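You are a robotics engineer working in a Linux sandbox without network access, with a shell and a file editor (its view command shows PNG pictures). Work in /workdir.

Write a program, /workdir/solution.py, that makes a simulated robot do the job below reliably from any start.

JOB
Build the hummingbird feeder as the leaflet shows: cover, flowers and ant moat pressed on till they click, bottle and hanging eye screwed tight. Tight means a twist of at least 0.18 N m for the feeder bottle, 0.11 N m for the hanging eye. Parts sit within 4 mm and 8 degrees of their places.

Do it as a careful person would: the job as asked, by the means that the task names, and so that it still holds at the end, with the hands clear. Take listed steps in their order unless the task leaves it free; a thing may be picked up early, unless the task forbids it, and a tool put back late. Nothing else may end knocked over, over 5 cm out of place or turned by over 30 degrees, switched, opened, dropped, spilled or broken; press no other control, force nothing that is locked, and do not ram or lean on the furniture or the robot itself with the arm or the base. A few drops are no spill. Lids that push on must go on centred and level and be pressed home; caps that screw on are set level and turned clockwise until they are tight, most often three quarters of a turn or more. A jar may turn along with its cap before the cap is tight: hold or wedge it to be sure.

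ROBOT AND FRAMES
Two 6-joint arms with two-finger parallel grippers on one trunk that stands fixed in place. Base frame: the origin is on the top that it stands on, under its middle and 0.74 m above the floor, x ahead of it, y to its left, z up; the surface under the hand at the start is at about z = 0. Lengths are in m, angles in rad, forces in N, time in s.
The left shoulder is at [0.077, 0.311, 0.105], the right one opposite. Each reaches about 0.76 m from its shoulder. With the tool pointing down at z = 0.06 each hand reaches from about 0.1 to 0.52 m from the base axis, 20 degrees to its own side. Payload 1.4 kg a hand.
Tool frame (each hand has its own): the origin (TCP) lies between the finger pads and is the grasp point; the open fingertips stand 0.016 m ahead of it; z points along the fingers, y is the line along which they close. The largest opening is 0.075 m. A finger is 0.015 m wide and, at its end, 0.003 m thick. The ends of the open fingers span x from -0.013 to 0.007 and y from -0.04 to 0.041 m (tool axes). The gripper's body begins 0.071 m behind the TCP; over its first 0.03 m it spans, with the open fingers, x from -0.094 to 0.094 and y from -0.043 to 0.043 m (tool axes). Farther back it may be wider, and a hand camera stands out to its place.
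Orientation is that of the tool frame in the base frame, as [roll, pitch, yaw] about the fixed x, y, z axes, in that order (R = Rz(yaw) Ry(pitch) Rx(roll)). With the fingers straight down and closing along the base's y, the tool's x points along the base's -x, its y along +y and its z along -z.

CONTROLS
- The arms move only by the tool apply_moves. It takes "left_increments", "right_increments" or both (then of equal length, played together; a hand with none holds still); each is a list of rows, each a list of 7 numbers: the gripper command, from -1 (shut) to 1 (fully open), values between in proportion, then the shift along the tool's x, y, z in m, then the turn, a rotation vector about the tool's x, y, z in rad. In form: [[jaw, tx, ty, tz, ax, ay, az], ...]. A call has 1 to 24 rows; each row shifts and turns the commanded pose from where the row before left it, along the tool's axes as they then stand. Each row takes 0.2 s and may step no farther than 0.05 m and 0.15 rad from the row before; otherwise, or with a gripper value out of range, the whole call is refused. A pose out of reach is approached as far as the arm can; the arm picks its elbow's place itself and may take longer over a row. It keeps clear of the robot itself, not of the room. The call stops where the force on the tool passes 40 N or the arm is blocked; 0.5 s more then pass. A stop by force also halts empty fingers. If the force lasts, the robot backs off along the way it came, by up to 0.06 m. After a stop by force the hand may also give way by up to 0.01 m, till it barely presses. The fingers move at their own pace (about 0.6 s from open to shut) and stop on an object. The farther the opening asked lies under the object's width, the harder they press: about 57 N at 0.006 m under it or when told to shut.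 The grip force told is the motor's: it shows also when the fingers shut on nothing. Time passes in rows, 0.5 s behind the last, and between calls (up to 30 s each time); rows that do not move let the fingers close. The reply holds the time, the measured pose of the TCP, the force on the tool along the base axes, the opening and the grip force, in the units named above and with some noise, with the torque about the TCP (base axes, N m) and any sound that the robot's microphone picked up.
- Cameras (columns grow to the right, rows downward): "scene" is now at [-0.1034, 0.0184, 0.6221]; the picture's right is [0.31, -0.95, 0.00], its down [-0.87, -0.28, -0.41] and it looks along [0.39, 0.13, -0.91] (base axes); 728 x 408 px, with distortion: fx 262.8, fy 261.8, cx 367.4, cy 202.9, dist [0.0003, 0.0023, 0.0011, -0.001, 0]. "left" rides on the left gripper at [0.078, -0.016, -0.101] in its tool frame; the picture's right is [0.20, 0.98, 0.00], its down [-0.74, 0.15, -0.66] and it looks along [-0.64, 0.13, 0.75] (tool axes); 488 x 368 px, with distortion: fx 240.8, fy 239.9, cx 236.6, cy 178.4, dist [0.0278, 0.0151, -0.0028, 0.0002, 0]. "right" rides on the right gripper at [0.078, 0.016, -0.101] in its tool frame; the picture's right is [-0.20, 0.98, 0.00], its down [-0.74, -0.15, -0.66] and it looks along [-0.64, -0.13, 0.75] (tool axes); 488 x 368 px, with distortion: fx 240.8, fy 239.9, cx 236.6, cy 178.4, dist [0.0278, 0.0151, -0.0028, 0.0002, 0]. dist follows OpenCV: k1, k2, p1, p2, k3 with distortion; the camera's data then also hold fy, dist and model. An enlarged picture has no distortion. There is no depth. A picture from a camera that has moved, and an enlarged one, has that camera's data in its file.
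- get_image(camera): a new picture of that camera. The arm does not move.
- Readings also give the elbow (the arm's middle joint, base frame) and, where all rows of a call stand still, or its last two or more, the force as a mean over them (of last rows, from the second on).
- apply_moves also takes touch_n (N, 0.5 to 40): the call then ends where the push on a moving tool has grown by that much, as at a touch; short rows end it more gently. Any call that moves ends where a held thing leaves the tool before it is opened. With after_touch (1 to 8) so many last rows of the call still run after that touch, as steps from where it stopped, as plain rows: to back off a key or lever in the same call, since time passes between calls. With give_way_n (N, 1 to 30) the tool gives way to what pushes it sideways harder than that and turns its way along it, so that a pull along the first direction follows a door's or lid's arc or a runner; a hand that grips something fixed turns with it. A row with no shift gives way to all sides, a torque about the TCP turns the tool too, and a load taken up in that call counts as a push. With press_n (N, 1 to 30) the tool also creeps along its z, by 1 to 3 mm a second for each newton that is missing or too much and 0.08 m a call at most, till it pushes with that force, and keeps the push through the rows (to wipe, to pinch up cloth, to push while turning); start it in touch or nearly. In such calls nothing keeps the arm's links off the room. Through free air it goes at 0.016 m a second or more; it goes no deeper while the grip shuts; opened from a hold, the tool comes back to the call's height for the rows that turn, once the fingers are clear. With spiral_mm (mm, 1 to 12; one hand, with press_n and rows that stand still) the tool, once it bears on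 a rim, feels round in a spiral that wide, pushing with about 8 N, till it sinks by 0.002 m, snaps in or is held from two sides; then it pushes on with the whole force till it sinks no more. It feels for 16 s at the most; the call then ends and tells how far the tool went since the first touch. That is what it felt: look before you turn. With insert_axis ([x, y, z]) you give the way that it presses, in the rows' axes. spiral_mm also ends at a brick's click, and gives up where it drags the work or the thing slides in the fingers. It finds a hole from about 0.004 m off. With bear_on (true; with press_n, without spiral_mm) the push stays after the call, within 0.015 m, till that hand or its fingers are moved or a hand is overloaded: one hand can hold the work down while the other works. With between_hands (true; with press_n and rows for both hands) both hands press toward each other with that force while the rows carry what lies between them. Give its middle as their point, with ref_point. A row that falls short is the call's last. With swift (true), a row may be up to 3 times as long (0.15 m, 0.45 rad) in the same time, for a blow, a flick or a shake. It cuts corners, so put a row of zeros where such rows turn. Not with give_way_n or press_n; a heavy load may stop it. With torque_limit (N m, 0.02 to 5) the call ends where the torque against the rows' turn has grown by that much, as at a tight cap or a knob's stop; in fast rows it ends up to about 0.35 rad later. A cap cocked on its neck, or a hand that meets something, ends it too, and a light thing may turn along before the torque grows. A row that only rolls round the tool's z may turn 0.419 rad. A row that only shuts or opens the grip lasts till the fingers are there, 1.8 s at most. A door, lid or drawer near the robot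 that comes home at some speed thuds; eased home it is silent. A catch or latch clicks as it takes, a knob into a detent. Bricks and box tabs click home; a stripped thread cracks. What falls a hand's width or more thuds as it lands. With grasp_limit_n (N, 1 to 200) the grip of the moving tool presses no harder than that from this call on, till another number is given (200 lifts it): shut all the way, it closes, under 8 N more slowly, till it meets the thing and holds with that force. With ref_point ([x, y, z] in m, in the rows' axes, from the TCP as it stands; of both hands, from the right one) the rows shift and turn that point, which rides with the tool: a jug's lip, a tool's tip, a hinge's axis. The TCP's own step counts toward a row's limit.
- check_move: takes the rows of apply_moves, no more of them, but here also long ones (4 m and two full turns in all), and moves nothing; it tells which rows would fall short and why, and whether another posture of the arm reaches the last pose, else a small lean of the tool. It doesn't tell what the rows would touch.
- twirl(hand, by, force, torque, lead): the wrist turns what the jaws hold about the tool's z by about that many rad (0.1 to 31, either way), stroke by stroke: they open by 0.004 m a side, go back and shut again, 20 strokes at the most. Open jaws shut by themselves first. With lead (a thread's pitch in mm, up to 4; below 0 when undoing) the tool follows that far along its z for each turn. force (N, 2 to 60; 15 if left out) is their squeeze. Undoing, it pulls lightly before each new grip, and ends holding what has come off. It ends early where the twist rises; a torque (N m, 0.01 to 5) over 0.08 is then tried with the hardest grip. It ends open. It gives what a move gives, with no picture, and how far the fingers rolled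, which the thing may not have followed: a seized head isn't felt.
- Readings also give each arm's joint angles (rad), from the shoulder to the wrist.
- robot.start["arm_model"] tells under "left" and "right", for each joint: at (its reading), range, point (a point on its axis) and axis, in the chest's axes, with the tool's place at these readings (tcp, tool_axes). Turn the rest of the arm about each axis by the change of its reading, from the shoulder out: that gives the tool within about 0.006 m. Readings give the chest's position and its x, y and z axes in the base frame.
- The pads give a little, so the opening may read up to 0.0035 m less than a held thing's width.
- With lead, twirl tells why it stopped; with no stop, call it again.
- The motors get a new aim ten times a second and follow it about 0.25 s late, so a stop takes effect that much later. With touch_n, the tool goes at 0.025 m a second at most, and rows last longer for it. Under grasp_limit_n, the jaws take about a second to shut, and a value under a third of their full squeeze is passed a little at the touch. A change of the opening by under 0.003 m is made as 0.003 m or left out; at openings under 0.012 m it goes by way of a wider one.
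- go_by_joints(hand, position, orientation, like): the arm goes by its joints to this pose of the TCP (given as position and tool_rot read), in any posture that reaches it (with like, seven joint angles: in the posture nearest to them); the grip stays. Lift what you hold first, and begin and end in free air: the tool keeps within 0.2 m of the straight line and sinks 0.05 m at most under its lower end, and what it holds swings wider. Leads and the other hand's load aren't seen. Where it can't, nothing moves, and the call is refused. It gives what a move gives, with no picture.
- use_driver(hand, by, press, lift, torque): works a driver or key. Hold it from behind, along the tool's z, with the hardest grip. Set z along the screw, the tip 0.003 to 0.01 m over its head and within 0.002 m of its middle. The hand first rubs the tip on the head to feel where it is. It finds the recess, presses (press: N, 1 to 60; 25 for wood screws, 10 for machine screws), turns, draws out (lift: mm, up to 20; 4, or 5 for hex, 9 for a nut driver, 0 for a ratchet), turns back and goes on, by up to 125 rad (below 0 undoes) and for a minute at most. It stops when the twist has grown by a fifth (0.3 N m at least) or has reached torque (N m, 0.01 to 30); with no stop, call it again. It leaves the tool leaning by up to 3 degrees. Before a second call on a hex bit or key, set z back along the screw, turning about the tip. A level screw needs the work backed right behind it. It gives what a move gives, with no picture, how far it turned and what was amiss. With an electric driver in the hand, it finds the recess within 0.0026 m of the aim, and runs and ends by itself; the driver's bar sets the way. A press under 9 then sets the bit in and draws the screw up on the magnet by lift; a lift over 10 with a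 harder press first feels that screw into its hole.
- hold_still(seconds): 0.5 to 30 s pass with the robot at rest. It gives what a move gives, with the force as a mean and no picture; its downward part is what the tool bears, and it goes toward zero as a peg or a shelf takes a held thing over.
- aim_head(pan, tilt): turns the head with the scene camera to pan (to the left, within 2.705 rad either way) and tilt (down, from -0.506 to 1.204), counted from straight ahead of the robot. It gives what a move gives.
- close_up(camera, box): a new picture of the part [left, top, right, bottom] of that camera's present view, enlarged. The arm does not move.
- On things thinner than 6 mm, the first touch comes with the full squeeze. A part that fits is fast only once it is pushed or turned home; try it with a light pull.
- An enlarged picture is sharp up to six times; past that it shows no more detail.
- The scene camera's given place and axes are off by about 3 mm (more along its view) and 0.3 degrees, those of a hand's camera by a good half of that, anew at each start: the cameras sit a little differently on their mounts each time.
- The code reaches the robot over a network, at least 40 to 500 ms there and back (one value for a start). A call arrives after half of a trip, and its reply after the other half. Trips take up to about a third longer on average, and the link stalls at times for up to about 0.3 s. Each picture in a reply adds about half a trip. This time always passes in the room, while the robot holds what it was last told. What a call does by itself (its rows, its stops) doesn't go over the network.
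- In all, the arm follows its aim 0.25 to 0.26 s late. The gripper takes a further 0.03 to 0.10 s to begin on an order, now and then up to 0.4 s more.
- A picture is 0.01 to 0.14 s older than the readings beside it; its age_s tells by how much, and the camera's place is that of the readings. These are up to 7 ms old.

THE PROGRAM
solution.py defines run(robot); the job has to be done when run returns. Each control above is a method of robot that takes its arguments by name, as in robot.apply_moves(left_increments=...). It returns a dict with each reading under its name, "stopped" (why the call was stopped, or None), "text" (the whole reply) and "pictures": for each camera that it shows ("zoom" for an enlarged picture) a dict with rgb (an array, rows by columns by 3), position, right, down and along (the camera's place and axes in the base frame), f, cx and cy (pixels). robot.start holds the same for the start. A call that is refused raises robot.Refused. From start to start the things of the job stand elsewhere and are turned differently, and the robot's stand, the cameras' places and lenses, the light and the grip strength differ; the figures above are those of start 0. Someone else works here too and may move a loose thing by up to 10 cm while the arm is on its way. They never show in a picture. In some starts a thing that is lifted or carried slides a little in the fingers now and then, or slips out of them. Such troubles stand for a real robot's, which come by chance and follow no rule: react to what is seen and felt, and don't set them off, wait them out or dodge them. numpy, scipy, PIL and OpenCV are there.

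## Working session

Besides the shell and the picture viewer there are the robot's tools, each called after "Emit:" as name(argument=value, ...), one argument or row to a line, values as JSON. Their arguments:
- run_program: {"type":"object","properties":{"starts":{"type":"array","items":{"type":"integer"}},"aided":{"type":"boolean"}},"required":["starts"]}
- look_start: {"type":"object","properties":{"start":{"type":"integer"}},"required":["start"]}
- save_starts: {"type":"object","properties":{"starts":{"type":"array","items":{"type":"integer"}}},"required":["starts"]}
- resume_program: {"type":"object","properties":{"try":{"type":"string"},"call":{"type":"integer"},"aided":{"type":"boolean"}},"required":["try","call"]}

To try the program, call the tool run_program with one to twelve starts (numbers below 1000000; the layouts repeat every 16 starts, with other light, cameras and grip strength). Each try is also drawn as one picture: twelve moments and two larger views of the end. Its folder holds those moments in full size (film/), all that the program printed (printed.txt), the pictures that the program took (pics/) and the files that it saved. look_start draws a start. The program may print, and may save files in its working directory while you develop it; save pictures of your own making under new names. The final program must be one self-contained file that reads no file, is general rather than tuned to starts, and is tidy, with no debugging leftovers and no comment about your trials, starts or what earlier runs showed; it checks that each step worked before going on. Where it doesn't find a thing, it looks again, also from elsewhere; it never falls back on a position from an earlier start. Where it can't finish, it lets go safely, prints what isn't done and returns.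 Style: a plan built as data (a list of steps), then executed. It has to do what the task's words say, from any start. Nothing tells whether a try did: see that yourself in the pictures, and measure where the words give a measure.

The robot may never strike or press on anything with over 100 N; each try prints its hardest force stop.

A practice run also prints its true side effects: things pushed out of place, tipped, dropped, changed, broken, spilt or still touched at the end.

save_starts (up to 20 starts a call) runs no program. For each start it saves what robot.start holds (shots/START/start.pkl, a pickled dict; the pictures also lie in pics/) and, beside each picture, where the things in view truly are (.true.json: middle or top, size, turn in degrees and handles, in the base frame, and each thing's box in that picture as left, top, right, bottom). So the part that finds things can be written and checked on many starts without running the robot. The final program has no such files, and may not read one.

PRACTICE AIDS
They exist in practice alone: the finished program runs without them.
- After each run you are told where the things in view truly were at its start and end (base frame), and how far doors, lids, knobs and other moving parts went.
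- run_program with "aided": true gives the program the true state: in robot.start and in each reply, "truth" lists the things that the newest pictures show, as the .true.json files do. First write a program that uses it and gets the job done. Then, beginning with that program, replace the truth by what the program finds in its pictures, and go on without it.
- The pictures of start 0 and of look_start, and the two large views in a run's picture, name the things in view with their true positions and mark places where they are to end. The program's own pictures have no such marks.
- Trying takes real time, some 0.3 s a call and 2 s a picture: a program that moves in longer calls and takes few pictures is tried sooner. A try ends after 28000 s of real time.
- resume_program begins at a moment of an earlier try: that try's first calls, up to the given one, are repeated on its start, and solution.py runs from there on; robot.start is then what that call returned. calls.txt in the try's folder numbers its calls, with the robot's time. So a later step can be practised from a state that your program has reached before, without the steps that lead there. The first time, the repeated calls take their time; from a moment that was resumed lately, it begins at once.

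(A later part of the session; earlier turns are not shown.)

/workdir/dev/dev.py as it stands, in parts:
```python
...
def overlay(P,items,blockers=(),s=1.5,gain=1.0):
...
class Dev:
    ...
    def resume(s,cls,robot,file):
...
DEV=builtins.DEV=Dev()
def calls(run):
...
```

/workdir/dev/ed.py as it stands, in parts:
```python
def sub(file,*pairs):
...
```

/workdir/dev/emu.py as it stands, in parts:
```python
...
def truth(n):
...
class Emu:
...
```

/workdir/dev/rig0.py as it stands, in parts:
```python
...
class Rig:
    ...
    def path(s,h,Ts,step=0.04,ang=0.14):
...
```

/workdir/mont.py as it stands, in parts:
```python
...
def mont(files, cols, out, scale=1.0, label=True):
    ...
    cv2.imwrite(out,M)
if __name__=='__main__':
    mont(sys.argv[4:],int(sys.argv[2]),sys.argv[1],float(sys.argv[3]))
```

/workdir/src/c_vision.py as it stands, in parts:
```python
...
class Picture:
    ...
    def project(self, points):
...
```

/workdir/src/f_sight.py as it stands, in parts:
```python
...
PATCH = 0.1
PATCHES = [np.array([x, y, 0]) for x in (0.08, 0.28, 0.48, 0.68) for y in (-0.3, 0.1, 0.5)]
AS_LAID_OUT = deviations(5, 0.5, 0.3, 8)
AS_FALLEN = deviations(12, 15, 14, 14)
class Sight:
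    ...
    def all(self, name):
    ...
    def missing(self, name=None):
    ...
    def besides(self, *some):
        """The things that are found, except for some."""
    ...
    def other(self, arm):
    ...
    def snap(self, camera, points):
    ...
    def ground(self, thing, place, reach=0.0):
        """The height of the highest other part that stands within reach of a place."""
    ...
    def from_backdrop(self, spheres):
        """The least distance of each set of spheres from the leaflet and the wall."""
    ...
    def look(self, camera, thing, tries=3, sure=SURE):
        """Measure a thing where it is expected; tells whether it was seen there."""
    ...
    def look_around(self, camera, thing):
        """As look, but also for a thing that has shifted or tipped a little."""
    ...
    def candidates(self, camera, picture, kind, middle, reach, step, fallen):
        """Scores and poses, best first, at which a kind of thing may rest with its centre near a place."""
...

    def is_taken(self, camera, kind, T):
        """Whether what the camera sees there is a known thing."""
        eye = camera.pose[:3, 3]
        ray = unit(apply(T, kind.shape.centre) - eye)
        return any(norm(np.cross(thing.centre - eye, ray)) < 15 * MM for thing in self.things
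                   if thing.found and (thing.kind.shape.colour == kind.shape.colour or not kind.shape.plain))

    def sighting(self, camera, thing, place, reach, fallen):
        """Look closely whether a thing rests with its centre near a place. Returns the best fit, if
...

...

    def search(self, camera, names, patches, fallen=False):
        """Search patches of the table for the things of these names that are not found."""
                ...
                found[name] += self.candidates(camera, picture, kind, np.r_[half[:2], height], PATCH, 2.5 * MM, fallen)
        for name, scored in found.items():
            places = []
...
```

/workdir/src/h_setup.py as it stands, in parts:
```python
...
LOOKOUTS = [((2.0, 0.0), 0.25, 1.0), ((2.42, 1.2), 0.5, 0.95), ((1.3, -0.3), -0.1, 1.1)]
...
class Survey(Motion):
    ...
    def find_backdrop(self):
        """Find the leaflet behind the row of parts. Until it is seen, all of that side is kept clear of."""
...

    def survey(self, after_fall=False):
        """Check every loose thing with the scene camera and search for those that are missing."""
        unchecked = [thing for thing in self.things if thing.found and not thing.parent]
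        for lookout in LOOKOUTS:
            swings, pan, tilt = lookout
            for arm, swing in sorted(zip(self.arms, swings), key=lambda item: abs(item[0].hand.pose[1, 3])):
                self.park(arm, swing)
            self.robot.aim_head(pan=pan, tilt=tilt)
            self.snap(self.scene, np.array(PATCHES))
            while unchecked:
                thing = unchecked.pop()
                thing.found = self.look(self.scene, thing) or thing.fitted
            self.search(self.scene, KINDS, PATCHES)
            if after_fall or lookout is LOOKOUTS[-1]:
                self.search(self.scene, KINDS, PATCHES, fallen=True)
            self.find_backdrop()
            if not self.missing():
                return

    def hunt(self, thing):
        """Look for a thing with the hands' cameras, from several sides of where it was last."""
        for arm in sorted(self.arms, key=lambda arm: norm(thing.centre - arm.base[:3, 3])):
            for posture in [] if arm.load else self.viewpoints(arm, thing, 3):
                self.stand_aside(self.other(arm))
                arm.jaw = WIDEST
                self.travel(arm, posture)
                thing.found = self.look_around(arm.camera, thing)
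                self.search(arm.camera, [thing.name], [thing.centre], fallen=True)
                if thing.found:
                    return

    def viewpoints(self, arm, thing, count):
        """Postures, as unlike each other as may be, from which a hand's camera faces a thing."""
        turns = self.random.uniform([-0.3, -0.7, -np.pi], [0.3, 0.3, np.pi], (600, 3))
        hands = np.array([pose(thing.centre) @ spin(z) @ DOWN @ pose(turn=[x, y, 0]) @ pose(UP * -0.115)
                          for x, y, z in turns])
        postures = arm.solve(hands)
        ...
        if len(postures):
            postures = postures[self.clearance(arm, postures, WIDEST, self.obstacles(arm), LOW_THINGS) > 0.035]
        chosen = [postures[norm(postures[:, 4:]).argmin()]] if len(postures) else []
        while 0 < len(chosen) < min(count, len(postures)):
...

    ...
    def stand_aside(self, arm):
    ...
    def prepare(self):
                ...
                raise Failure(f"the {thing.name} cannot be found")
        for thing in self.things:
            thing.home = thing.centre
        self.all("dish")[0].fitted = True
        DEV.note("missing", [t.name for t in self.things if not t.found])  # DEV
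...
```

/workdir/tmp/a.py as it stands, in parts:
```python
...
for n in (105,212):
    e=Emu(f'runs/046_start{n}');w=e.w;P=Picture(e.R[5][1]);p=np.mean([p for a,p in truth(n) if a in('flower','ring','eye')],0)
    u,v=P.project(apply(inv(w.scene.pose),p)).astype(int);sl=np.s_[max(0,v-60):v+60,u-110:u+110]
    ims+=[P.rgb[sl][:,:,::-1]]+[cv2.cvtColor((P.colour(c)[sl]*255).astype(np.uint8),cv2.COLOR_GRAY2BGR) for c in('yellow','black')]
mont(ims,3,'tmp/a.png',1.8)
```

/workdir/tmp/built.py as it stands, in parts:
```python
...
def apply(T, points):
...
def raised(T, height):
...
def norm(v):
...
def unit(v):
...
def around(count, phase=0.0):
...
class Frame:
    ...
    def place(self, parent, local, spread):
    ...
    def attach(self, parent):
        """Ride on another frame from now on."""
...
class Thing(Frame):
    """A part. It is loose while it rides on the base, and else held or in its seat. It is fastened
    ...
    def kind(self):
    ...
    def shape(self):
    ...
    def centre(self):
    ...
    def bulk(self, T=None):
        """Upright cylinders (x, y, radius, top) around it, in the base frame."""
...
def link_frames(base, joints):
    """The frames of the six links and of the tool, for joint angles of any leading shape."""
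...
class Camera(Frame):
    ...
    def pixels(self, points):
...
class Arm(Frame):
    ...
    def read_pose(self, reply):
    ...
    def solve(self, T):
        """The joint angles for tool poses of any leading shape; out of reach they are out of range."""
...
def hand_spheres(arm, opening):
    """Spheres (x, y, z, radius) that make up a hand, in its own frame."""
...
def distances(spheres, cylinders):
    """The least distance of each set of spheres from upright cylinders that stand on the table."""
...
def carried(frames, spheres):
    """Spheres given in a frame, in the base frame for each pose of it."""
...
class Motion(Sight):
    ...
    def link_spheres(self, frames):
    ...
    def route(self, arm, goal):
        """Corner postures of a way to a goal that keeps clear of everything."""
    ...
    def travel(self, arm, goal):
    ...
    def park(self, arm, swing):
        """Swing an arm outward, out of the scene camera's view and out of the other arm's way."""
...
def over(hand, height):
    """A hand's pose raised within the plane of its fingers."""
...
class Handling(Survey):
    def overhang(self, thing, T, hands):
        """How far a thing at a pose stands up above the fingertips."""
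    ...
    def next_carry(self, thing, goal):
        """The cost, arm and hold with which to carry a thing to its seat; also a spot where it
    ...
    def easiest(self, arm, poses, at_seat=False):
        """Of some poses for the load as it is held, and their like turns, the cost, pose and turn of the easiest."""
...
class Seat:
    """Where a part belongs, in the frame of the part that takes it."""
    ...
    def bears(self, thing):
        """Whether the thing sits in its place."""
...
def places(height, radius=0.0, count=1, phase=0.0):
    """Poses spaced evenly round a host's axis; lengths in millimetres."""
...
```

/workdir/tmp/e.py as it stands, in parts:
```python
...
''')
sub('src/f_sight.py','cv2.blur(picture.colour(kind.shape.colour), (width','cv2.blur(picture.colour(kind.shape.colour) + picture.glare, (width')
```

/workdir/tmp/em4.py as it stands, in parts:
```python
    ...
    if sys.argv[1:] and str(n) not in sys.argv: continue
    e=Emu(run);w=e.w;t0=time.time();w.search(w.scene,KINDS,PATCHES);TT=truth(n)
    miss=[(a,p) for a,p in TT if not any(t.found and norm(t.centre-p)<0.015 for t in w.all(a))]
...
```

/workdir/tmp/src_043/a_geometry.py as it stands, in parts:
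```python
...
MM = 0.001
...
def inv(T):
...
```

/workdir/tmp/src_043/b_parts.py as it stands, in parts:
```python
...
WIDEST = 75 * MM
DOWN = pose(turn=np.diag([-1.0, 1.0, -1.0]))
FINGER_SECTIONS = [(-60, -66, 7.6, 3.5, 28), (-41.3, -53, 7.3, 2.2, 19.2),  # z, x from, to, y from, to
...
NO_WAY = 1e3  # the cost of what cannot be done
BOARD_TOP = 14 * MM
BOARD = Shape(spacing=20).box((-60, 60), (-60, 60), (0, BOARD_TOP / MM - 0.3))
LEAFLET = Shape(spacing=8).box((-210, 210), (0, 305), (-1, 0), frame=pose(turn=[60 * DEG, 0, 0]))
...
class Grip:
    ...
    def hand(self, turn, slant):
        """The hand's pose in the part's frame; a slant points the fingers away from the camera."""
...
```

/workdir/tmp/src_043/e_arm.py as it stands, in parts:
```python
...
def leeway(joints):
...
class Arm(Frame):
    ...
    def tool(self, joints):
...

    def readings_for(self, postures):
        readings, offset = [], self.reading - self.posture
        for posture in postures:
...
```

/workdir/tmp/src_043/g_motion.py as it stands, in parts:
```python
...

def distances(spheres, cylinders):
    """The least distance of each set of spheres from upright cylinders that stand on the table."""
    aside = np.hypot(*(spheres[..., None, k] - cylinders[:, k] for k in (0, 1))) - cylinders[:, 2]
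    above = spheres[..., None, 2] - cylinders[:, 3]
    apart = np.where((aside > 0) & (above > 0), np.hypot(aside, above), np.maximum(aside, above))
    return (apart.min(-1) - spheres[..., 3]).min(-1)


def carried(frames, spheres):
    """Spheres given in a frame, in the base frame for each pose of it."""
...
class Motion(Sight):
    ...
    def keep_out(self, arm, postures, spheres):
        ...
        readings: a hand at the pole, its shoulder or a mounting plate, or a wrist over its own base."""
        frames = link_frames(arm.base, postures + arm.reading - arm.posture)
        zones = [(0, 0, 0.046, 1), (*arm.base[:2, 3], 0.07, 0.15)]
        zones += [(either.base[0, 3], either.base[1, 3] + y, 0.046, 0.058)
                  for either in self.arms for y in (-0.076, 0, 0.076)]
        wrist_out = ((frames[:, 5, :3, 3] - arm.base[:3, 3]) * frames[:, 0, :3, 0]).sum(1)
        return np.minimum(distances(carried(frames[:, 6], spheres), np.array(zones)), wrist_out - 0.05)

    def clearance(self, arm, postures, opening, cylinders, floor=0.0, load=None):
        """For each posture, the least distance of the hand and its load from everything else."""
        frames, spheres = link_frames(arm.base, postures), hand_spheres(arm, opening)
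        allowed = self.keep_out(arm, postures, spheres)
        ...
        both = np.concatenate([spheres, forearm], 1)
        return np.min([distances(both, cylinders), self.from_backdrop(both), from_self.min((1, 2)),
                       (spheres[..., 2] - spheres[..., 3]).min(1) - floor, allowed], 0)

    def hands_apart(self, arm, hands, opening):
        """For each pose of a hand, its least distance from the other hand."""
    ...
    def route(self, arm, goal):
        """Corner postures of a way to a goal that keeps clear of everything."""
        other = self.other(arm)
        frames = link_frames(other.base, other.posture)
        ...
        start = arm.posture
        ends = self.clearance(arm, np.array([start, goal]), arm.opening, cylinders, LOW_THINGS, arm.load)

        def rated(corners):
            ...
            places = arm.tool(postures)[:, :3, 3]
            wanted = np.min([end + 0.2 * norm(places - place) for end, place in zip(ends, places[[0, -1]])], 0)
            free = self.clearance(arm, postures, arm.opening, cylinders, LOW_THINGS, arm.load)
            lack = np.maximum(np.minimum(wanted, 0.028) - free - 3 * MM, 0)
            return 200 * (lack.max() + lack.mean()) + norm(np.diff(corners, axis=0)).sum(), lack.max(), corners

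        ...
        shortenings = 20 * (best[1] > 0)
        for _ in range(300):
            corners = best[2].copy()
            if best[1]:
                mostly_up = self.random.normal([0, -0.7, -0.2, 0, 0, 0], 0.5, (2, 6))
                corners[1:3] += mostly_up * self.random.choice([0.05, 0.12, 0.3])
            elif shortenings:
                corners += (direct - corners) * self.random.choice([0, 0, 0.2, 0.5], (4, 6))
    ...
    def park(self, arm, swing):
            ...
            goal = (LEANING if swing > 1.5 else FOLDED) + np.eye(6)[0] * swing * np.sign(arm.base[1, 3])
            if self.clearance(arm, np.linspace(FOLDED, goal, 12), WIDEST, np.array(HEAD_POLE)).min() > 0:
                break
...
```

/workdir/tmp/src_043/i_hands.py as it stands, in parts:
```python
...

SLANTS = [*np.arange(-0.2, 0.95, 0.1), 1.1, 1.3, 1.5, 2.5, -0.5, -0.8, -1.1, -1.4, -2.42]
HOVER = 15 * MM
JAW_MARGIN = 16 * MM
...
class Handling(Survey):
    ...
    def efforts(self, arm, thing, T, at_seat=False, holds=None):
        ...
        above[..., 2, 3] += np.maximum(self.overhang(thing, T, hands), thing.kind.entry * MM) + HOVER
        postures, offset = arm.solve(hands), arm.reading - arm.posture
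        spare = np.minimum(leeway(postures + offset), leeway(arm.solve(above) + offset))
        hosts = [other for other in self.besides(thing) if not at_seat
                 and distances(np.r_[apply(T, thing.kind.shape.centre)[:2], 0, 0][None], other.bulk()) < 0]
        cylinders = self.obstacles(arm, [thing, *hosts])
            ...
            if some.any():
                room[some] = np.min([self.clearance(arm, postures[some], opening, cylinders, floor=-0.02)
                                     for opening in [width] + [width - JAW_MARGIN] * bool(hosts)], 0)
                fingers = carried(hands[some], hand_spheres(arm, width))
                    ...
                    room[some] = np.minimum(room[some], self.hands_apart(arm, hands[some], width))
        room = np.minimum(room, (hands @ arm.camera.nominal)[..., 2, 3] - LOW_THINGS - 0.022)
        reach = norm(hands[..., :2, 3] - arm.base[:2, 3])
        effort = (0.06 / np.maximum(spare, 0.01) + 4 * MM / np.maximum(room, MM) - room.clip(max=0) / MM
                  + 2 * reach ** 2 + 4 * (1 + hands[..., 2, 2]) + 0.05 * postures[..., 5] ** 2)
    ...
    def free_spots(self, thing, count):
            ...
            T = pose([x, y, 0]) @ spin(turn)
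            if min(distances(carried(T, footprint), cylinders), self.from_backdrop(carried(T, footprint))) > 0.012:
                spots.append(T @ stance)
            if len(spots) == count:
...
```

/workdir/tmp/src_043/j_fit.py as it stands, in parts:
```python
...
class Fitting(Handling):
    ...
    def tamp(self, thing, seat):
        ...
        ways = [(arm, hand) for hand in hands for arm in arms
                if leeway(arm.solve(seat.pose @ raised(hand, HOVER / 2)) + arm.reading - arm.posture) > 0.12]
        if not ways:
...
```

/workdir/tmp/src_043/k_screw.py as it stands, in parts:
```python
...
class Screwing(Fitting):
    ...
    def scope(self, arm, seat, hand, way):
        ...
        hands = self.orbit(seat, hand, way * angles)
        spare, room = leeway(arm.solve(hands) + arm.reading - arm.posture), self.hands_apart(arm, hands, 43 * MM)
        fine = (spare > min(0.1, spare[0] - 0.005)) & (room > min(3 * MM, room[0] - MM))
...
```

```bash
cd /workdir; cat > tmp/c2.py <<'E'
import sys;sys.path.insert(0,'/workdir/dev')
from dev import *
from l_plan import *
import glob
for run in sorted(glob.glob('runs/0[34]*_start*')):
    if not os.path.exists(run+'/log.txt'): continue
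    L=[l for l in open(run+'/log.txt') if "would meet" in l]
    if not L: continue
    C=calls(run);cp=sorted(glob.glob(run+'/cp_*.pkl'))
    try: w=DEV.resume(Assembly,None,cp[0])
    except Exception as e: print(run,e);continue
    for l in L[:4]:
        n=int(l.split()[0]);name,k,r=C[n];a=w.arms['right_increments' in k]
        T=a.read_pose(r);sp=carried(T,hand_spheres(a,r[a.name+'_grip_width']));o=w.other(a)
        Z=dict(pole=[(0,0,0.046,1)],own=[(*a.base[:2,3],0.07,0.15)],oth=[(*o.base[:2,3],0.07,0.15)],plates=[(e.base[0,3],e.base[1,3]+y,0.046,0.058) for e in w.arms for y in(-0.076,0,0.076)])
        fr=link_frames(a.base,a.solve(T));up=w.link_spheres(fr)[:5];fo=w.link_spheres(link_frames(o.base,o.solve(o.read_pose(r))))
        ds=lambda S:(norm(sp[:,None,:3]-S[:,:3])-sp[:,None,3]-S[:,3]).min(1)
        D={k:distances(sp[:,None],np.array(v)) for k,v in Z.items()};D['upper']=ds(up);D['olinks']=ds(fo)
        print(run[5:],n,a.name,re.search(r'can: (.*)',l).group(1)[:22],re.search(r'short by [0-9.]+',l).group(0),len(k[a.name+'_increments']),(T[:3,3]/MM).round(),{k:(round(v.min()/MM),int(v.argmin())) for k,v in D.items() if v.min()<0.05})
E
python3 tmp/c2.py; grep -h "FAILURE the .* is not where" runs/04[23]*/log.txt runs/03*/log.txt | awk '{print $1,$5}' | tr '\n' ';'
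```

```text
030_start1 717 left row 1 (row 1: the arm  short by 0.019 5 [ 191. -190.   76.] {'oth': (36, 45)}
030_start1 724 left row 1 (row 1: the arm  short by 0.013 8 [ 191. -192.   78.] {'oth': (36, 45)}
030_start1 730 left row 1 (row 1: the arm  short by 0.012 8 [ 192. -193.   76.] {'oth': (35, 45)}
031_start10 145 left row 6 (row 6: the arm  short by 0.006 9 [ 60. 156.  30.] {'pole': (50, 42), 'own': (29, 54), 'plates': (-2, 28), 'upper': (47, 50)}
031_start10 154 left row 6 (row 6: the arm  short by 0.003 9 [ 60. 156.  27.] {'pole': (49, 42), 'own': (29, 54), 'plates': (-2, 28), 'upper': (46, 50)}
031_start7 101 left row 9 (row 9: the arm  short by 0.004 9 [71. 41. 26.] {'pole': (-7, 48)}
031_start7 113 left row 4 (row 4: the arm  short by 0.005 9 [69. 43. 44.] {'pole': (-6, 48)}
031_start7 120 left row 1 (row 1: the arm  short by 0.005 9 [69. 45. 53.] {'pole': (-6, 48)}
031_start7 126 left row 1 (row 1: the arm  short by 0.005 8 [69. 45. 53.] {'pole': (-6, 48)}
033_start36 338 left row 4 (row 4: the arm  short by 0.005 7 [253. 182.  57.] {'own': (-2, 54), 'plates': (26, 54), 'upper': (10, 54)}
033_start36 339 left row 1 (row 1: the arm  short by 0.009 12 [253. 182.  57.] {'own': (-2, 54), 'plates': (26, 54), 'upper': (10, 54)}
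033_start36 340 left row 1 (row 1: the arm  short by 0.008 17 [253. 182.  57.] {'own': (-2, 54), 'plates': (26, 54), 'upper': (10, 54)}
033_start36 341 left row 1 (row 1: the arm  short by 0.008 22 [253. 182.  57.] {'own': (-2, 54), 'plates': (26, 54), 'upper': (10, 54)}
033_start39 99 left row 14 (row 14: the ar short by 0.004 17 [71. 40. 50.] {'pole': (-7, 48)}
033_start41 212 left row 4 (row 4: the arm  short by 0.004 7 [250. 176.  65.] {'own': (-1, 54), 'plates': (31, 54), 'upper': (10, 54)}
033_start41 213 left row 1 (row 1: the arm  short by 0.008 11 [250. 176.  65.] {'own': (-1, 54), 'plates': (31, 54), 'upper': (10, 54)}
033_start41 214 left row 1 (row 1: the arm  short by 0.008 16 [250. 176.  65.] {'own': (-1, 54), 'plates': (31, 54), 'upper': (10, 54)}
033_start41 215 left row 1 (row 1: the arm  short by 0.007 21 [250. 176.  65.] {'own': (-1, 54), 'plates': (31, 54), 'upper': (10, 54)}
033_start42 299 right row 13 (row 13: the ar short by 0.02 21 [202.  46.  91.] {'pole': (-2, 53), 'plates': (49, 42)}
033_start42 311 left row 16 (row 16: the ar short by 0.016 24 [246.  79.  85.] {'pole': (-33, 53)}
033_start42 316 right row 5 (row 5: the arm  short by 0.006 8 [ 244. -315.   44.] {'own': (-11, 54), 'upper': (8, 54)}
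033_start42 320 left row 1 (row 1: the arm  short by 0.003 13 [245.  79.  85.] {'pole': (-33, 53)}
033_start45 107 right row 18 (row 18: the ar short by 0.009 22 [ 296. -310.  174.] {}
035_start55 103 left row 1 (row 1: the arm  short by 0.01 2 [71. 39. 53.] {'pole': (-15, 48)}
035_start55 104 left row 1 (row 1: the arm  short by 0.015 2 [71. 39. 53.] {'pole': (-15, 48)}
035_start55 105 left row 1 (row 1: the arm  short by 0.018 2 [71. 39. 53.] {'pole': (-15, 48)}
035_start55 106 left row 1 (row 1: the arm  short by 0.021 2 [71. 39. 53.] {'pole': (-15, 48)}
043_start103 100 left row 13 (row 13: the ar short by 0.004 17 [73. 40. 49.] {'pole': (-12, 48)}
043_start111 139 right row 24 (row 24: the ar short by 0.004 24 [141. 248.  50.] {'oth': (13, 4), 'plates': (11, 5)}
043_start111 202 left row 6 (row 6: the arm  short by 0.006 10 [137. 245.  41.] {'own': (10, 4), 'plates': (7, 5), 'upper': (5, 54)}
138 perch;764 moat;102 valve;104 valve;741 moat;757 moat;772 moat;214 perch;101 valve;682 moat;233 flower;103 cover;218 ring;287 ring;178 bottle;274 ring;202 perch;590 ring;613 ring;1195 moat;1214 moat;
```

```bash
cd /workdir; cat dev/ed.py; cp -r src tmp/src_046; cat > tmp/e1.py <<'E'
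import sys;sys.path.insert(0,'/workdir/dev')
from ed import sub
sub('src/e_arm.py','''    def readings_for(self, postures):
''','''    def read_as(self, hands):
        """Roughly what the motors will read with the hand at poses of any leading shape."""
        linkage = self.base @ inv(self.carrier) @ hands @ inv(self.hand.local)
        return self.solve(linkage) + self.reading - self.true_joints(self.reading)

    def readings_for(self, postures):
''')
sub('src/g_motion.py',
('def distances(spheres, cylinders):','def carried('),'''def distances(spheres, cylinders):
    """The least distance of each set of spheres from each of some upright cylinders on the table."""
    aside = np.hypot(*(spheres[..., None, k] - cylinders[:, k] for k in (0, 1))) - cylinders[:, 2]
    above = spheres[..., None, 2] - cylinders[:, 3]
    apart = np.where((aside > 0) & (above > 0), np.hypot(aside, above), np.maximum(aside, above))
    return (apart - spheres[..., 3:]).min(-2)


''',
'''        frames = link_frames(arm.base, postures + arm.reading - arm.posture)
''','''        frames = link_frames(arm.base, arm.read_as(arm.tool(postures)))
''',
'for y in (-0.076, 0, 0.076)]','for y in np.linspace(-0.076, 0.076, 5)]',
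'np.array(zones)), wrist_out - 0.05)','np.array(zones)).min(1), wrist_out - 0.05)',
'''    def clearance(self, arm, postures, opening, cylinders, floor=0.0, load=None):
        """For each posture, the least distance of the hand and its load from everything else."""
''','''    def clearances(self, arm, postures, opening, cylinders, floor=0.0, load=None):
        """For each posture (rows), the distance of the hand and its load from each obstacle (columns)."""
''',
('        return np.min([distances(both, cylinders)','    def hands_apart'),'''        return np.column_stack([distances(both, cylinders), self.from_backdrop(both), from_self.min((1, 2)),
                                (spheres[..., 2] - spheres[..., 3]).min(1) - floor, allowed])

''',
'''        """Corner postures of a way to a goal that keeps clear of everything."""
''','''        """Corner postures of a way to a goal. It comes close to an obstacle only near an end that does."""
''',
'ends = self.clearance(','ends = self.clearances(',
('            wanted = np.min([end + 0.2','            return 200 *'),'''            wanted = (ends + 0.2 * norm(places[:, None] - places[[0, -1]])[..., None]).min(1)
            free = self.clearances(arm, postures, arm.opening, cylinders, LOW_THINGS, arm.load)
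            lack = np.maximum(np.minimum(wanted, 0.028) - free - 3 * MM, 0).max(1)
''',
'if self.clearance(arm, np.linspace(FOLDED','if self.clearances(arm, np.linspace(FOLDED')
sub('src/h_setup.py','''            postures = postures[self.clearance(arm, postures, WIDEST, self.obstacles(arm), LOW_THINGS) > 0.035]
''','''            postures = postures[self.clearances(arm, postures, WIDEST, self.obstacles(arm), LOW_THINGS).min(1) > 0.035]
''')
sub('src/i_hands.py','2.5, -0.5, -0.8,','2.5, -0.35, -0.5, -0.65, -0.8,',
'''        postures, offset = arm.solve(hands), arm.reading - arm.posture
        spare = np.minimum(leeway(postures + offset), leeway(arm.solve(above) + offset))
''','''        postures, spare = arm.solve(hands), np.minimum(leeway(arm.read_as(hands)), leeway(arm.read_as(above)))
''',
'0, 0][None], other.bulk()) < 0]','0, 0][None], other.bulk()).min() < 0]',
'''np.min([self.clearance(arm, postures[some], opening, cylinders, floor=-0.02)
                                     for opening in [width] + [width - JAW_MARGIN] * bool(hosts)], 0)''','''np.min([self.clearances(arm, postures[some], opening, cylinders, floor=-0.02)
                                     for opening in [width] + [width - JAW_MARGIN] * bool(hosts)], (0, 2))''',
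'''        room = np.minimum(room, (hands @ arm.camera.nominal)[..., 2, 3] - LOW_THINGS - 0.022)
''','''        room = np.minimum(room, (hands @ arm.camera.nominal)[..., 2, 3] - LOW_THINGS - 0.022)
        room = np.minimum(room, (hands @ BODY_CORNER)[..., 2, 3] - JIG_TOP)
''',
'''            if min(distances(carried(T, footprint), cylinders), self.from_backdrop(carried(T, footprint))) > 0.012:
''','''            if min(*distances(carried(T, footprint), cylinders), self.from_backdrop(carried(T, footprint))) > 0.012:
''')
sub('src/b_parts.py','''DOWN = pose(''','''BODY_CORNER = pose(np.array([-95, 0, -63]) * MM)
DOWN = pose(''','BOARD_TOP = 14 * MM\n','JIG_TOP, BOARD_TOP = 7 * MM, 14 * MM\n')
sub('src/j_fit.py','if leeway(arm.solve(seat.pose @ raised(hand, HOVER / 2)) + arm.reading - arm.posture) > 0.12]','if leeway(arm.read_as(seat.pose @ raised(hand, HOVER / 2))) > 0.12]')
sub('src/k_screw.py','leeway(arm.solve(hands) + arm.reading - arm.posture)','leeway(arm.read_as(hands))')
E
python3 tmp/e1.py; grep -n "distances(\|clearance(\|arm.reading - arm.posture" src/*.py
```

```text
def sub(file,*pairs):
    p='/workdir/'+file;s=open(p).read()
    for a,b in zip(pairs[::2],pairs[1::2]):
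        if isinstance(a,tuple):
            i=s.index(a[0]);j=s.index(a[1],i+1) if a[1] else len(s);s=s[:i]+b+s[j:]
        else:
            assert s.count(a)>=1,('missing',a);s=s.replace(a,b)
    open(p,'w').write(s)
src/g_motion.py:30:def distances(spheres, cylinders):
src/g_motion.py:63:        return np.minimum(distances(carried(frames[:, 6], spheres), np.array(zones)).min(1), wrist_out - 0.05)
src/g_motion.py:77:        return np.column_stack([distances(both, cylinders), self.from_backdrop(both), from_self.min((1, 2)),
src/i_hands.py:60:                 and distances(np.r_[apply(T, thing.kind.shape.centre)[:2], 0, 0][None], other.bulk()).min() < 0]
src/i_hands.py:105:            if min(*distances(carried(T, footprint), cylinders), self.from_backdrop(carried(T, footprint))) > 0.012:
```

```bash
cd /workdir; cat > tmp/r1.py <<'E'
import sys,io;sys.path.insert(0,'/workdir/dev')
from dev import *
from l_plan import *
import glob
DEV.log=io.StringIO()
NEXT={'cal':0,'valve0':1,'perch3':1,'perch2':1,'perch1':1,'perch0':2,'cover0':3,'flower3':3,'flower2':3,'flower1':3,'flower0':4,'ring0':5,'bottle0':6,'moat0':7}
def put(a,posture): a.reading=a.readings_for([posture])[0];a.reading=a.readings_for([posture])[0]
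def parked(w,a,sw): put(a,(LEANING if sw>1.5 else FOLDED)+np.eye(6)[0]*sw*np.sign(a.base[1,3]))
def go(w,a,goal):
    try: w.route(a,goal)
    except Failure: pass
    l=DEV.log.getvalue().split('\n')[-2].split();put(a,goal);return f'{float(l[-2]):.0f}'
def trial(w,step,thing=None):
    host=w.all(step.host)[0];seats=[Seat(host,p) for p in step.places];seats=[s for s in seats if not any(t.fitted and s.bears(t) for t in w.all(step.part))]
    parked(w,w.arms[0],2.0);parked(w,w.arms[1],0)
    t,seat=w.pair_off(step.part,seats);thing=thing or t;cost,a,hold,spot=w.next_carry(thing,seat.goal(thing))
    if a.name=='left' and thing.centre[1]<-0.05: parked(w,w.arms[1],1.4)
    a.opening=hold.opening;H=thing.pose@hold.hand
    out=f'{thing.name[:2]}{a.name[0].upper()}{cost:.1f}'+('*' if spot is not None else '')
    if cost>NO_WAY+15: return out,cost
    r1=go(w,a,a.solve(over(H,max(0,w.overhang(thing,thing.pose,H))+HOVER)))
    put(a,a.solve(H));thing.attach(a.hand);a.load,a.hold=thing,hold;a.opening=hold.grip.width*MM
    put(a,a.solve(raised(H,max(thing.kind.entry*MM+HOVER,0.025))))
    if spot is None:
        _,_,turn=w.easiest(a,[seat.goal(thing)],True);G=raised(seat.pose@turn,thing.kind.entry*MM+HOVER)
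    else: G=raised(spot,HOVER+10*MM)
    r2=go(w,a,a.solve(G@inv(thing.local)))
    return out+('' if r1==r2=='0' else f'!{r1}/{r2}'),cost
if __name__=='__main__':
  for run in sorted(glob.glob(sys.argv[1])):
    o=[];t0=time.time()
    for tag,i in NEXT.items():
        if os.path.exists(f'{run}/cp_{tag}.pkl'):
            try: o.append(trial(DEV.resume(Assembly,None,f'{run}/cp_{tag}.pkl'),PLAN[i])[0])
            except Failure as f: o.append(str(f))
    print(run[14:],'%.0fs'%(time.time()-t0),*o,flush=True)
E
(python3 tmp/r1.py 'runs/042_start*' > tmp/o1.txt 2>&1;python3 tmp/r1.py 'runs/043_start9*' >> tmp/o1.txt 2>&1) & python3 tmp/r1.py 'runs/043_start1*'; wait; cat tmp/o1.txt
```

```text
100 15s vaL1.1 peR1.5 peL1.8 peL1.9 peR2.3 coL1.7 flL1.9 flL1.9 flL1.9 flL2.6 riL1.7 boL1.6 moR2.9 eyL2.3
101 13s vaL1.0 peR1.6 peL1.7 peR1.8 peR3.4* coL1.7 flL1.8 flL1.9 flL1.9 flL2.5 riL1.6 boL1.4 moR3.0 eyL2.1
102 17s vaL0.9 peR1.4 peL1.5 peL1.8 peR3.1* coL1.6 flL1.6 flL1.7 flL1.7 flL2.4 riL1.4 boL1.2 moR2.8 eyL2.0
103 11s vaR2.1 peL1.3 peL1.5 peR1.6 peR3.4* coL1.6 flL1.7 flL1.9 flL1.8 flL2.3 riL1.4 boL1.1 moR3.0 eyL1.7
105 9s vaL1.1 peL1.6 peL1.6 peR1.8 peR2.3 coL1.8 flL1.7 flL2.0 flL2.1 no flower can be found riL4.7*
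106 10s vaL1.0 peL1.4 peR1.7 peR1.8 peR3.6* coL1.7 flL1.8 flL1.9 flL1.9 flL2.6 riL1.6!2/0 boL1.4 moR3.0 eyL2.1
107 10s vaL1.0 peL1.2 peR1.3 peR1.7 peL1.9 coL1.5 flL1.7 flL1.7 flL1.7 flL2.4 riL1.3 boL1.2 moR2.9 eyL2.0
109 13s vaL0.9 peR1.5 peL1.7 peR1.7 peR3.4* coL1.8 flL1.7 flL1.8 flL1.9 flL2.4 riL1.5 boL1.2 moR2.9 eyL1.9
111 0s vaL1.0
81 15s vaL1.1 peL1.1 peL1.2 peL1.5 peR2.1 coL1.3 flL1.8 flL1.9 flL1.9 flL2.4 riL1.5 boL1.3 moL2.0 eyL2.0
88 18s vaL1.1 peL1.4 peR1.6 peL1.7 peR3.4* coL1.8 flL1.8 flL1.8 flL1.8 flL2.5 riL1.5 boL1.4 moR2.9 eyL2.0
92 25s vaL1.0 peR1.3 peL1.5 peL1.8 peR3.2* coL1.7 flL1.8 flL1.9 flL1.8 flL2.5 riL1.6 boL1.4 moR2.9 eyL2.1
94 13s vaL0.9 peL1.4 peR1.4 peR1.7 peL1.8 coL1.7 flL1.6 flL1.7 flL1.9 flL2.5 riL1.4 boL1.2 moR2.8 eyL2.0
95 11s vaL1.0 peL1.2 peL1.2 peL1.6 peR2.6 coL1.4 flL2.2 flL2.4 flL3.1 flL4.1 riL2.0 boL3.0 moL2.3 eyL2.4
96 14s vaL1.1 peL1.3 peR1.5 peL1.8 peR3.1* coL1.6 flL1.8 flL1.8 flL1.8 flL2.5 riL1.5 boL1.3 moR2.9 eyL1.9
98 11s vaL1.0 peR1.5 peL1.5 peL1.7 peR3.5* coL1.6 flL1.6 flL1.7 flL1.9 flL2.4 riL1.4 boL1.2 moR2.9 eyL1.9
99 13s vaL1.1 peR1.4 peL1.5 peL1.6 peR3.4* coL1.7 flL1.7 flL1.9 flL1.8 flL2.4 riL1.4 boL1.2 moR2.9 eyL1.9
```

```bash
cd /workdir; cat > tmp/r2.py <<'E'
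import sys;sys.path.insert(0,'/workdir/tmp')
from r1 import *
rng=np.random.default_rng(1)
w=DEV.resume(Assembly,None,'runs/043_start111/cp_fail139.pkl');[a.mishaps.clear() for a in w.arms];print(trial(w,PLAN[0]),[a.hold.slant for a in w.arms if a.hold])
N=B=0
for run in sorted(glob.glob(sys.argv[1])):
    for tag in ['cal']*8+['valve0','perch1','perch0','bottle0']*3:
        if not os.path.exists(f'{run}/cp_{tag}.pkl'): continue
        w=DEV.resume(Assembly,None,f'{run}/cp_{tag}.pkl');step=PLAN[NEXT[tag]]
        t=[t for t in w.all(step.part) if not t.fitted][0];cyl=np.vstack([o.bulk() for o in w.besides(t)]+[[(0,0,0.055,1),(*w.things[0].centre[:2],0.1,1)]+[(0.06,s*0.3+y,0.04,1) for s in(1,-1) for y in(-.07,-.035,0,.035,.07)]])
        for _ in range(100):
            T=pose(around(1,rng.uniform(0,7))[0]*rng.uniform(0.04,0.1))@t.pose;fp=t.bulk(T)[:,[0,1,3,2]]*[1,1,0,1]
            if distances(fp,cyl).min()>0.005 and w.from_backdrop(fp)>0.005: break
        t.nominal=pose(T[:3,3]-t.pose[:3,3])@t.nominal;c=t.centre
        o,cost=trial(w,step,t);N+=1
        if cost>7 or '!' in o: B+=1;print(run[14:],(c[:2]/MM).round(),o,flush=True)
print(N,B)
E
(python3 tmp/r2.py 'runs/04[23]_start[89]*' > tmp/o1.txt 2>&1) & python3 tmp/r2.py 'runs/043_start1*'; wait; cat tmp/o1.txt
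```

```text
('vaL6.1*', np.float64(6.140148919279348)) [-0.65]
100 [ 553. -194.] peR4.1*!0/2
103 [ 420. -121.] peL2.6!1/0
109 [ 24. 138.] vaL1.0!25/0
165 3
('vaL6.1*', np.float64(6.140148919279348)) [-0.65]
98 [ 540. -170.] peR4.2*!0/15
160 1
```

```bash
cd /workdir; cat > tmp/r3.py <<'E'
import sys;sys.path.insert(0,'/workdir/tmp')
from r1 import *
for run,tag,p in(('043_start109','cal',(24,138)),('043_start109','cal',(40,140)),('043_start109','cal',(0,130)),('043_start98','perch1',(540,-170))):
  o=[]
  for k in range(6):
    w=DEV.resume(Assembly,None,f'runs/{run}/cp_{tag}.pkl');step=PLAN[NEXT[tag]];w.random=np.random.default_rng(k)
    t=[t for t in w.all(step.part) if not t.fitted][0];t.nominal=pose(np.r_[np.array(p)*MM-t.centre[:2],0])@t.nominal
    o+=[trial(w,step,t)[0],[round(a.hold.slant,2) for a in w.arms if a.load]]
  print(run,p,*o)
E
python3 tmp/r3.py | sed 's/np.float64//g'
```

```text
043_start109 (24, 138) vaL1.0!22/0 [(0.0)] vaL1.0!16/0 [(0.0)] vaL1.0!16/1 [(0.0)] vaL1.0!5/0 [(0.0)] vaL1.0 [(0.0)] vaL1.0 [(0.0)]
043_start109 (40, 140) vaL1.1!11/0 [(0.0)] vaL1.1!10/0 [(0.0)] vaL1.1!12/0 [(0.0)] vaL1.1!13/0 [(0.0)] vaL1.1!8/0 [(0.0)] vaL1.1!7/0 [(0.0)]
043_start109 (0, 130) vaL1.0!11/0 [(0.0)] vaL1.0!8/0 [(0.0)] vaL1.0!9/0 [(0.0)] vaL1.0 [(0.0)] vaL1.0!2/0 [(0.0)] vaL1.0!2/0 [(0.0)]
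043_start98 (540, -170) peR4.2* [(-0.2)] peR4.1*!0/10 [(-0.2)] peR4.1* [(-0.2)] peR4.1* [(-0.2)] peR4.2*!0/2 [(-0.2)] peR4.2*!0/1 [(-0.2)]
```

```bash
cd /workdir; cat > tmp/e1.py <<'E'
import sys;sys.path.insert(0,'/workdir/dev')
from ed import sub
sub('src/g_motion.py','        for _ in range(300):\n            corners','        for _ in range(900):\n            corners',
'''                corners[1:3] += mostly_up * self.random.choice([0.05, 0.12, 0.3])
''','''                onward = np.outer(self.random.normal(0, 0.6, 2), goal - start)
                corners[1:3] += (mostly_up + onward) * self.random.choice([0.0, 0.03, 0.1, 0.3], (2, 1))
''','normal([0, -0.7, -0.2, 0, 0, 0], 0.5','normal([0, -0.5, -0.15, 0, 0, 0], 0.5')
E
python3 tmp/e1.py; time python3 tmp/r3.py | sed 's/np.float64//g'
```

```text
043_start109 (24, 138) vaL1.0 [(0.0)] vaL1.0 [(0.0)] vaL1.0 [(0.0)] vaL1.0 [(0.0)] vaL1.0 [(0.0)] vaL1.0 [(0.0)]
043_start109 (40, 140) vaL1.1 [(0.0)] vaL1.1 [(0.0)] vaL1.1 [(0.0)] vaL1.1 [(0.0)] vaL1.1 [(0.0)] vaL1.1 [(0.0)]
043_start109 (0, 130) vaL1.0 [(0.0)] vaL1.0 [(0.0)] vaL1.0 [(0.0)] vaL1.0 [(0.0)] vaL1.0 [(0.0)] vaL1.0 [(0.0)]
043_start98 (540, -170) peR4.2* [(-0.2)] peR4.1* [(-0.2)] peR4.1* [(-0.2)] peR4.1* [(-0.2)] peR4.2* [(-0.2)] peR4.2* [(-0.2)]
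real	1m12.977s
user	0m59.967s
sys	0m12.998s
```

```bash
cd /workdir; cat > tmp/em6.py <<'E'
import sys;sys.path.insert(0,'/workdir/dev')
from emu import *
from mont import mont
ims=[]
for n in (105,212,201,226,236,224):
    e=Emu(f'runs/046_start{n}');w=e.w;TT=truth(n);p=np.mean([p for a,p in TT if a in('flower','ring','eye','bottle')],0)
    u,v=(w.scene.pixels(p)*6).astype(int);im=e.M[v-190:v+170,u-260:u+260,::-1].copy();cv2.putText(im,f'{n}',(3,14),0,0.5,(255,0,0),1);ims.append(im)
mont(ims,3,'tmp/a.png')
E
python3 tmp/em6.py
```

```text
(no output)
```

View /workdir/tmp/a.png

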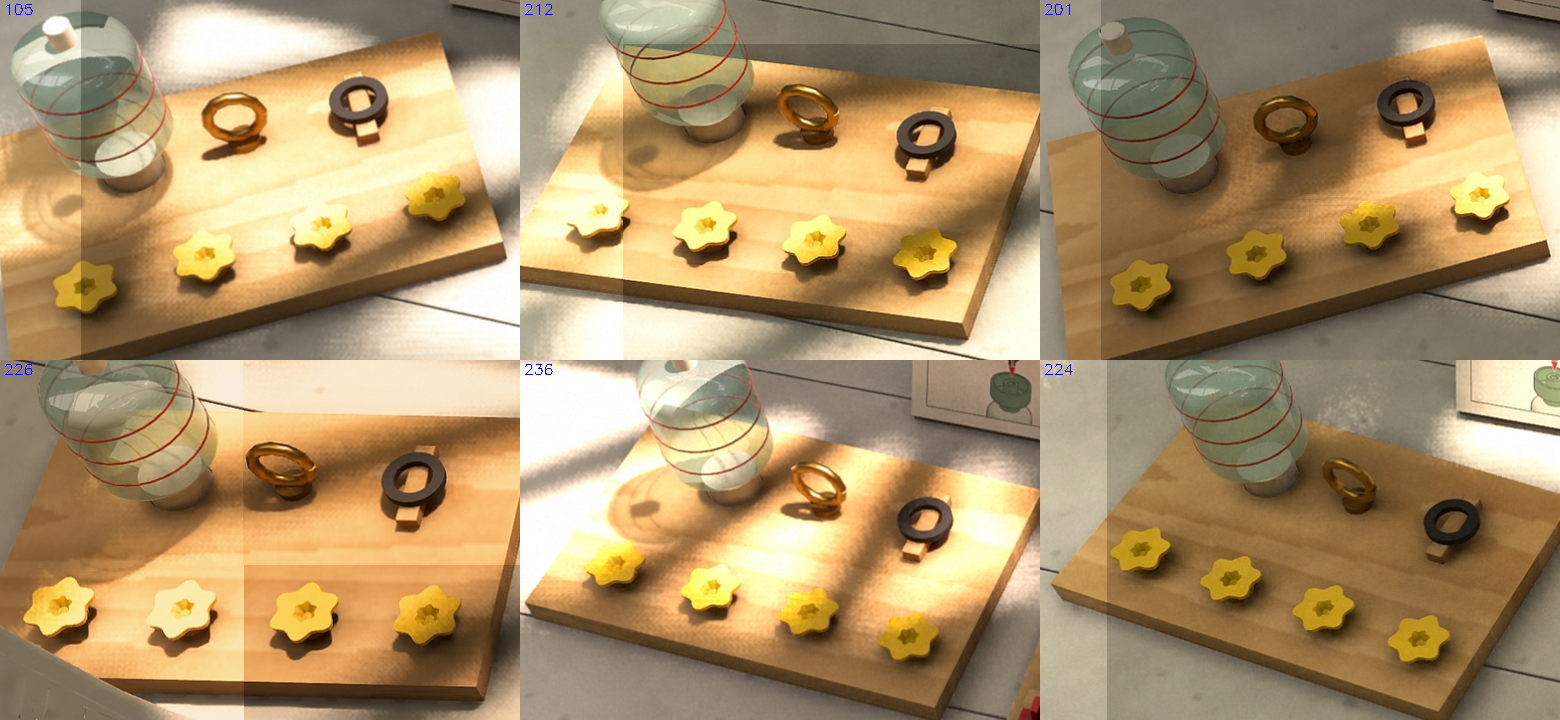

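```bash
cd /workdir; cat > tmp/e1.py <<'E'
import sys;sys.path.insert(0,'/workdir/dev')
from ed import sub
sub('src/f_sight.py',
('    def is_taken(self','    def sighting('),'''    def is_taken(self, camera, kind, T):
        """Whether what the camera sees there is a known thing that could pass for this kind."""
        eye = camera.pose[:3, 3]
        ray = unit(apply(T, kind.shape.centre) - eye)
        return any(norm(np.cross(thing.centre - eye, ray)) < 15 * MM for thing in self.besides()
                   if thing.kind.shape.colour in (kind.shape.colour, "gold") or not kind.shape.plain)

''',
('    def search(self, camera','        for name, scored in found'),'''    def search(self, camera, names, patches, fallen=False, size=PATCH):
        """Search patches of the table, each of two squares, for the missing things of these names."""
        found = {name: [] for name in names if self.missing(name)}
        for middle in patches if found else []:
            halves = middle + around(2, np.pi / 2) * size
            picture = self.snap(camera, np.vstack([half + around(8) * 1.9 * size for half in halves]))
            for name, half in itertools.product(found, halves):
                kind = KINDS[name]
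                height = 25 * MM if fallen else kind.rest * MM + kind.shape.centre[2]
                found[name] += self.candidates(camera, picture, kind, np.r_[half[:2], height], size, size / 40, fallen)
''',
'AS_LAID_OUT =','''SMALL_PATCHES = [middle + np.sign(way) * [0.05, 0.1, 0] for middle in PATCHES for way in around(4, np.pi / 4)]
AS_LAID_OUT =''')
sub('src/h_setup.py',
('    def survey(self','    def viewpoints('),'''    def survey(self, after_fall=False):
        """Check every loose thing with the scene camera and search for those that are missing: at
        last in close views, which are better exposed where the sun falls."""
        unchecked = [thing for thing in self.things if thing.found and not thing.parent]
        for closely, (swings, pan, tilt) in itertools.product((False, True), LOOKOUTS):
            for arm, swing in sorted(zip(self.arms, swings), key=lambda item: abs(item[0].hand.pose[1, 3])):
                self.park(arm, swing)
            self.robot.aim_head(pan=pan, tilt=tilt)
            self.snap(self.scene, np.array(PATCHES))
            while unchecked:
                thing = unchecked.pop()
                thing.found = self.look(self.scene, thing) or thing.fitted
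            if closely:
                near = [middle for middle in SMALL_PATCHES if self.ground(None, middle, 2 * PATCH)]
                self.search(self.scene, KINDS, near, size=PATCH / 2)
            else:
                for fallen in (False, True) if after_fall else (False,):
                    self.search(self.scene, KINDS, PATCHES, fallen)
            self.find_backdrop()
            if not self.missing():
                return

    def hunt(self, thing):
        """Look for a thing with the hands' cameras, from several sides of where it was last."""
        for arm in sorted(self.arms, key=lambda arm: norm(thing.centre - arm.base[:3, 3])):
            for posture in [] if arm.load else self.viewpoints(arm, thing, 3):
                self.stand_aside(self.other(arm))
                arm.jaw = WIDEST
                self.travel(arm, posture)
                thing.found = self.look_around(arm.camera, thing)
                for fallen in (True, False):
                    self.search(arm.camera, [thing.name], [thing.centre], fallen)
                if thing.found:
                    return

''',
'''        for thing in self.things:
            thing.home = thing.centre
''','''        for thing in self.missing():  # it will be hunted for among the parts that are laid out like it
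            alike = [other.pose for other in self.besides() if bool(other.kind.rest) == bool(thing.kind.rest)]
            thing.place(None, pose(np.mean(alike, 0)[:3, 3]), AS_LAID_OUT / 3)
        for thing in self.things:
            thing.home = thing.centre
''')
E
python3 tmp/e1.py; sed -i 's/w.search(w.scene,KINDS,PATCHES);TT/w.search(w.scene,KINDS,PATCHES);w.search(w.scene,KINDS,[m for m in SMALL_PATCHES if w.ground(None,m,2*PATCH)],size=PATCH\/2);TT/' tmp/em4.py; python3 tmp/em4.py 105 212
cat > tmp/em7.py <<'E'
import sys;sys.path.insert(0,'/workdir/dev')
from emu import *
# close search alone; then one extra thing of each kind (false positives)
for n in sys.argv[1:]:
    n=int(n);e=Emu(f'runs/046_start{n}');w=e.w;TT=truth(n);t0=time.time()
    near=[m for m in SMALL_PATCHES if min(norm(m-p) for a,p in TT)<0.22]
    w.search(w.scene,KINDS,near,size=PATCH/2)
    miss=[a for a,p in TT if not any(t.found and norm(t.centre-p)<0.015 for t in w.all(a))]
    w.things+=[Thing(w.belief,k) for k in KINDS.values() if k.name not in('dish','cover')]
    w.search(w.scene,KINDS,PATCHES);w.search(w.scene,KINDS,near,size=PATCH/2)
    wrong=[(t.name,(t.centre/MM).round()) for t in w.things if t.found and not any(a==t.name and norm(t.centre-p)<0.015 for a,p in TT)]
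    print(n,len(near),'pics',e.count,'%.0fs'%(time.time()-t0),'missed',miss,'wrong',wrong,flush=True)
E
python3 tmp/em7.py 105 212 201 226 218 > tmp/o1.txt & python3 tmp/em7.py 236 224 229 230 223; wait; cat tmp/o1.txt
```

```text
105 15 pics 77 19s missed [] wrong []
212 15 pics 76 20s missed ['flower'] wrong []
236 30 pics 207 115s missed [] wrong []
224 31 pics 193 96s missed [] wrong [('perch', array([310., -79.,   5.]))]
229 33 pics 198 92s missed [] wrong [('perch', array([ 290., -145.,    5.])), ('eye', array([465., 343.,  24.]))]
230 33 pics 171 75s missed [] wrong [('perch', array([ 322., -255.,    5.]))]
223 30 pics 173 56s missed [] wrong [('perch', array([157., -89.,   5.]))]
105 33 pics 194 93s missed [] wrong [('perch', array([341., 319.,   5.])), ('eye', array([377., 112.,  24.]))]
212 32 pics 190 94s missed ['flower'] wrong [('perch', array([ 453., -177.,    5.])), ('eye', array([381., 137.,  25.]))]
201 33 pics 187 82s missed [] wrong [('perch', array([ 407., -160.,    5.])), ('flower', array([349., 149.,  15.]))]
226 32 pics 195 94s missed [] wrong [('perch', array([ 461., -166.,    5.]))]
218 33 pics 166 54s missed [] wrong [('perch', array([ 384., -112.,    5.]))]
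```

```bash
cd /workdir; cat > tmp/em7.py <<'E'
import sys;sys.path.insert(0,'/workdir/dev')
from emu import *
from mont import mont
ims=[]
for n in sys.argv[2:]:
    n=int(n);e=Emu(f'runs/046_start{n}');w=e.w;TT=truth(n);t0=time.time();S=[]
    def looked(w,P,cam,t,exp,fit,s):
        ok=any(a==t.name and norm(t.centre-p)<0.015 for a,p in TT);S.append((ok,t.name,round(fit.support,2),fit.count,stage))
        if not ok or fit.support<0.7:
            im=overlay(P,[(t.shape,fit.pose)],s=2);u,v=(P.project(apply(fit.pose,t.shape.centre))*2).astype(int);im=cv2.getRectSubPix(im,(220,220),(int(u),int(v)));cv2.putText(im,f'{n} {ok} {t.name} {fit.support:.2f} {stage}',(3,14),0,0.45,(255,0,0),1);ims.append(im)
    DEV.looked=looked
    near=[m for m in SMALL_PATCHES if min(norm(m-p) for a,p in TT)<0.22]
    stage=0;w.search(w.scene,KINDS,PATCHES);stage=1;w.search(w.scene,KINDS,near,size=PATCH/2)
    miss=[a for a,p in TT if not any(t.found and norm(t.centre-p)<0.015 for t in w.all(a))]
    w.things+=[Thing(w.belief,k) for k in KINDS.values() if k.name not in('dish','cover')]
    stage=2;w.search(w.scene,KINDS,PATCHES);stage=3;w.search(w.scene,KINDS,near,size=PATCH/2)
    print(n,'missed',miss,str([s for s in S if not s[0] or s[2]<0.75]).replace('np.float64',''),flush=True)
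if ims: mont(ims,7,sys.argv[1])
E
python3 tmp/em7.py tmp/a1.png 105 212 201 226 218 > tmp/o1.txt & python3 tmp/em7.py tmp/a2.png 236 224 229 230 223; wait; cat tmp/o1.txt; python3 mont.py tmp/a.png 1 1 tmp/a1.png tmp/a2.png
```

```text
236 missed [] [(True, 'flower', (0.73), 87, 0), (True, 'flower', (0.71), 84, 0), (True, 'flower', (0.64), 81, 0), (False, 'eye', (0.57), 105, 3)]
224 missed [] [(True, 'flower', (0.74), 82, 0), (False, 'perch', (0.65), 126, 2)]
229 missed [] [(False, 'perch', (0.63), 144, 2), (False, 'eye', (0.58), 94, 2)]
230 missed [] [(False, 'perch', (0.62), 160, 2)]
223 missed [] [(False, 'perch', (0.6), 178, 2)]
105 missed [] [(True, 'flower', (0.73), 93, 0), (True, 'flower', (0.7), 93, 1), (True, 'flower', (0.63), 89, 1), (False, 'perch', (0.68), 114, 2), (False, 'eye', (0.62), 84, 2)]
212 missed ['flower'] [(False, 'perch', (0.65), 132, 2), (False, 'flower', (0.58), 33, 2), (False, 'eye', (0.56), 102, 2)]
201 missed [] [(True, 'flower', (0.74), 84, 0), (True, 'flower', (0.71), 88, 0), (False, 'perch', (0.66), 135, 2), (False, 'flower', (0.56), 37, 2)]
226 missed [] [(False, 'perch', (0.64), 124, 2)]
218 missed [] [(False, 'perch', (0.63), 135, 2)]
```

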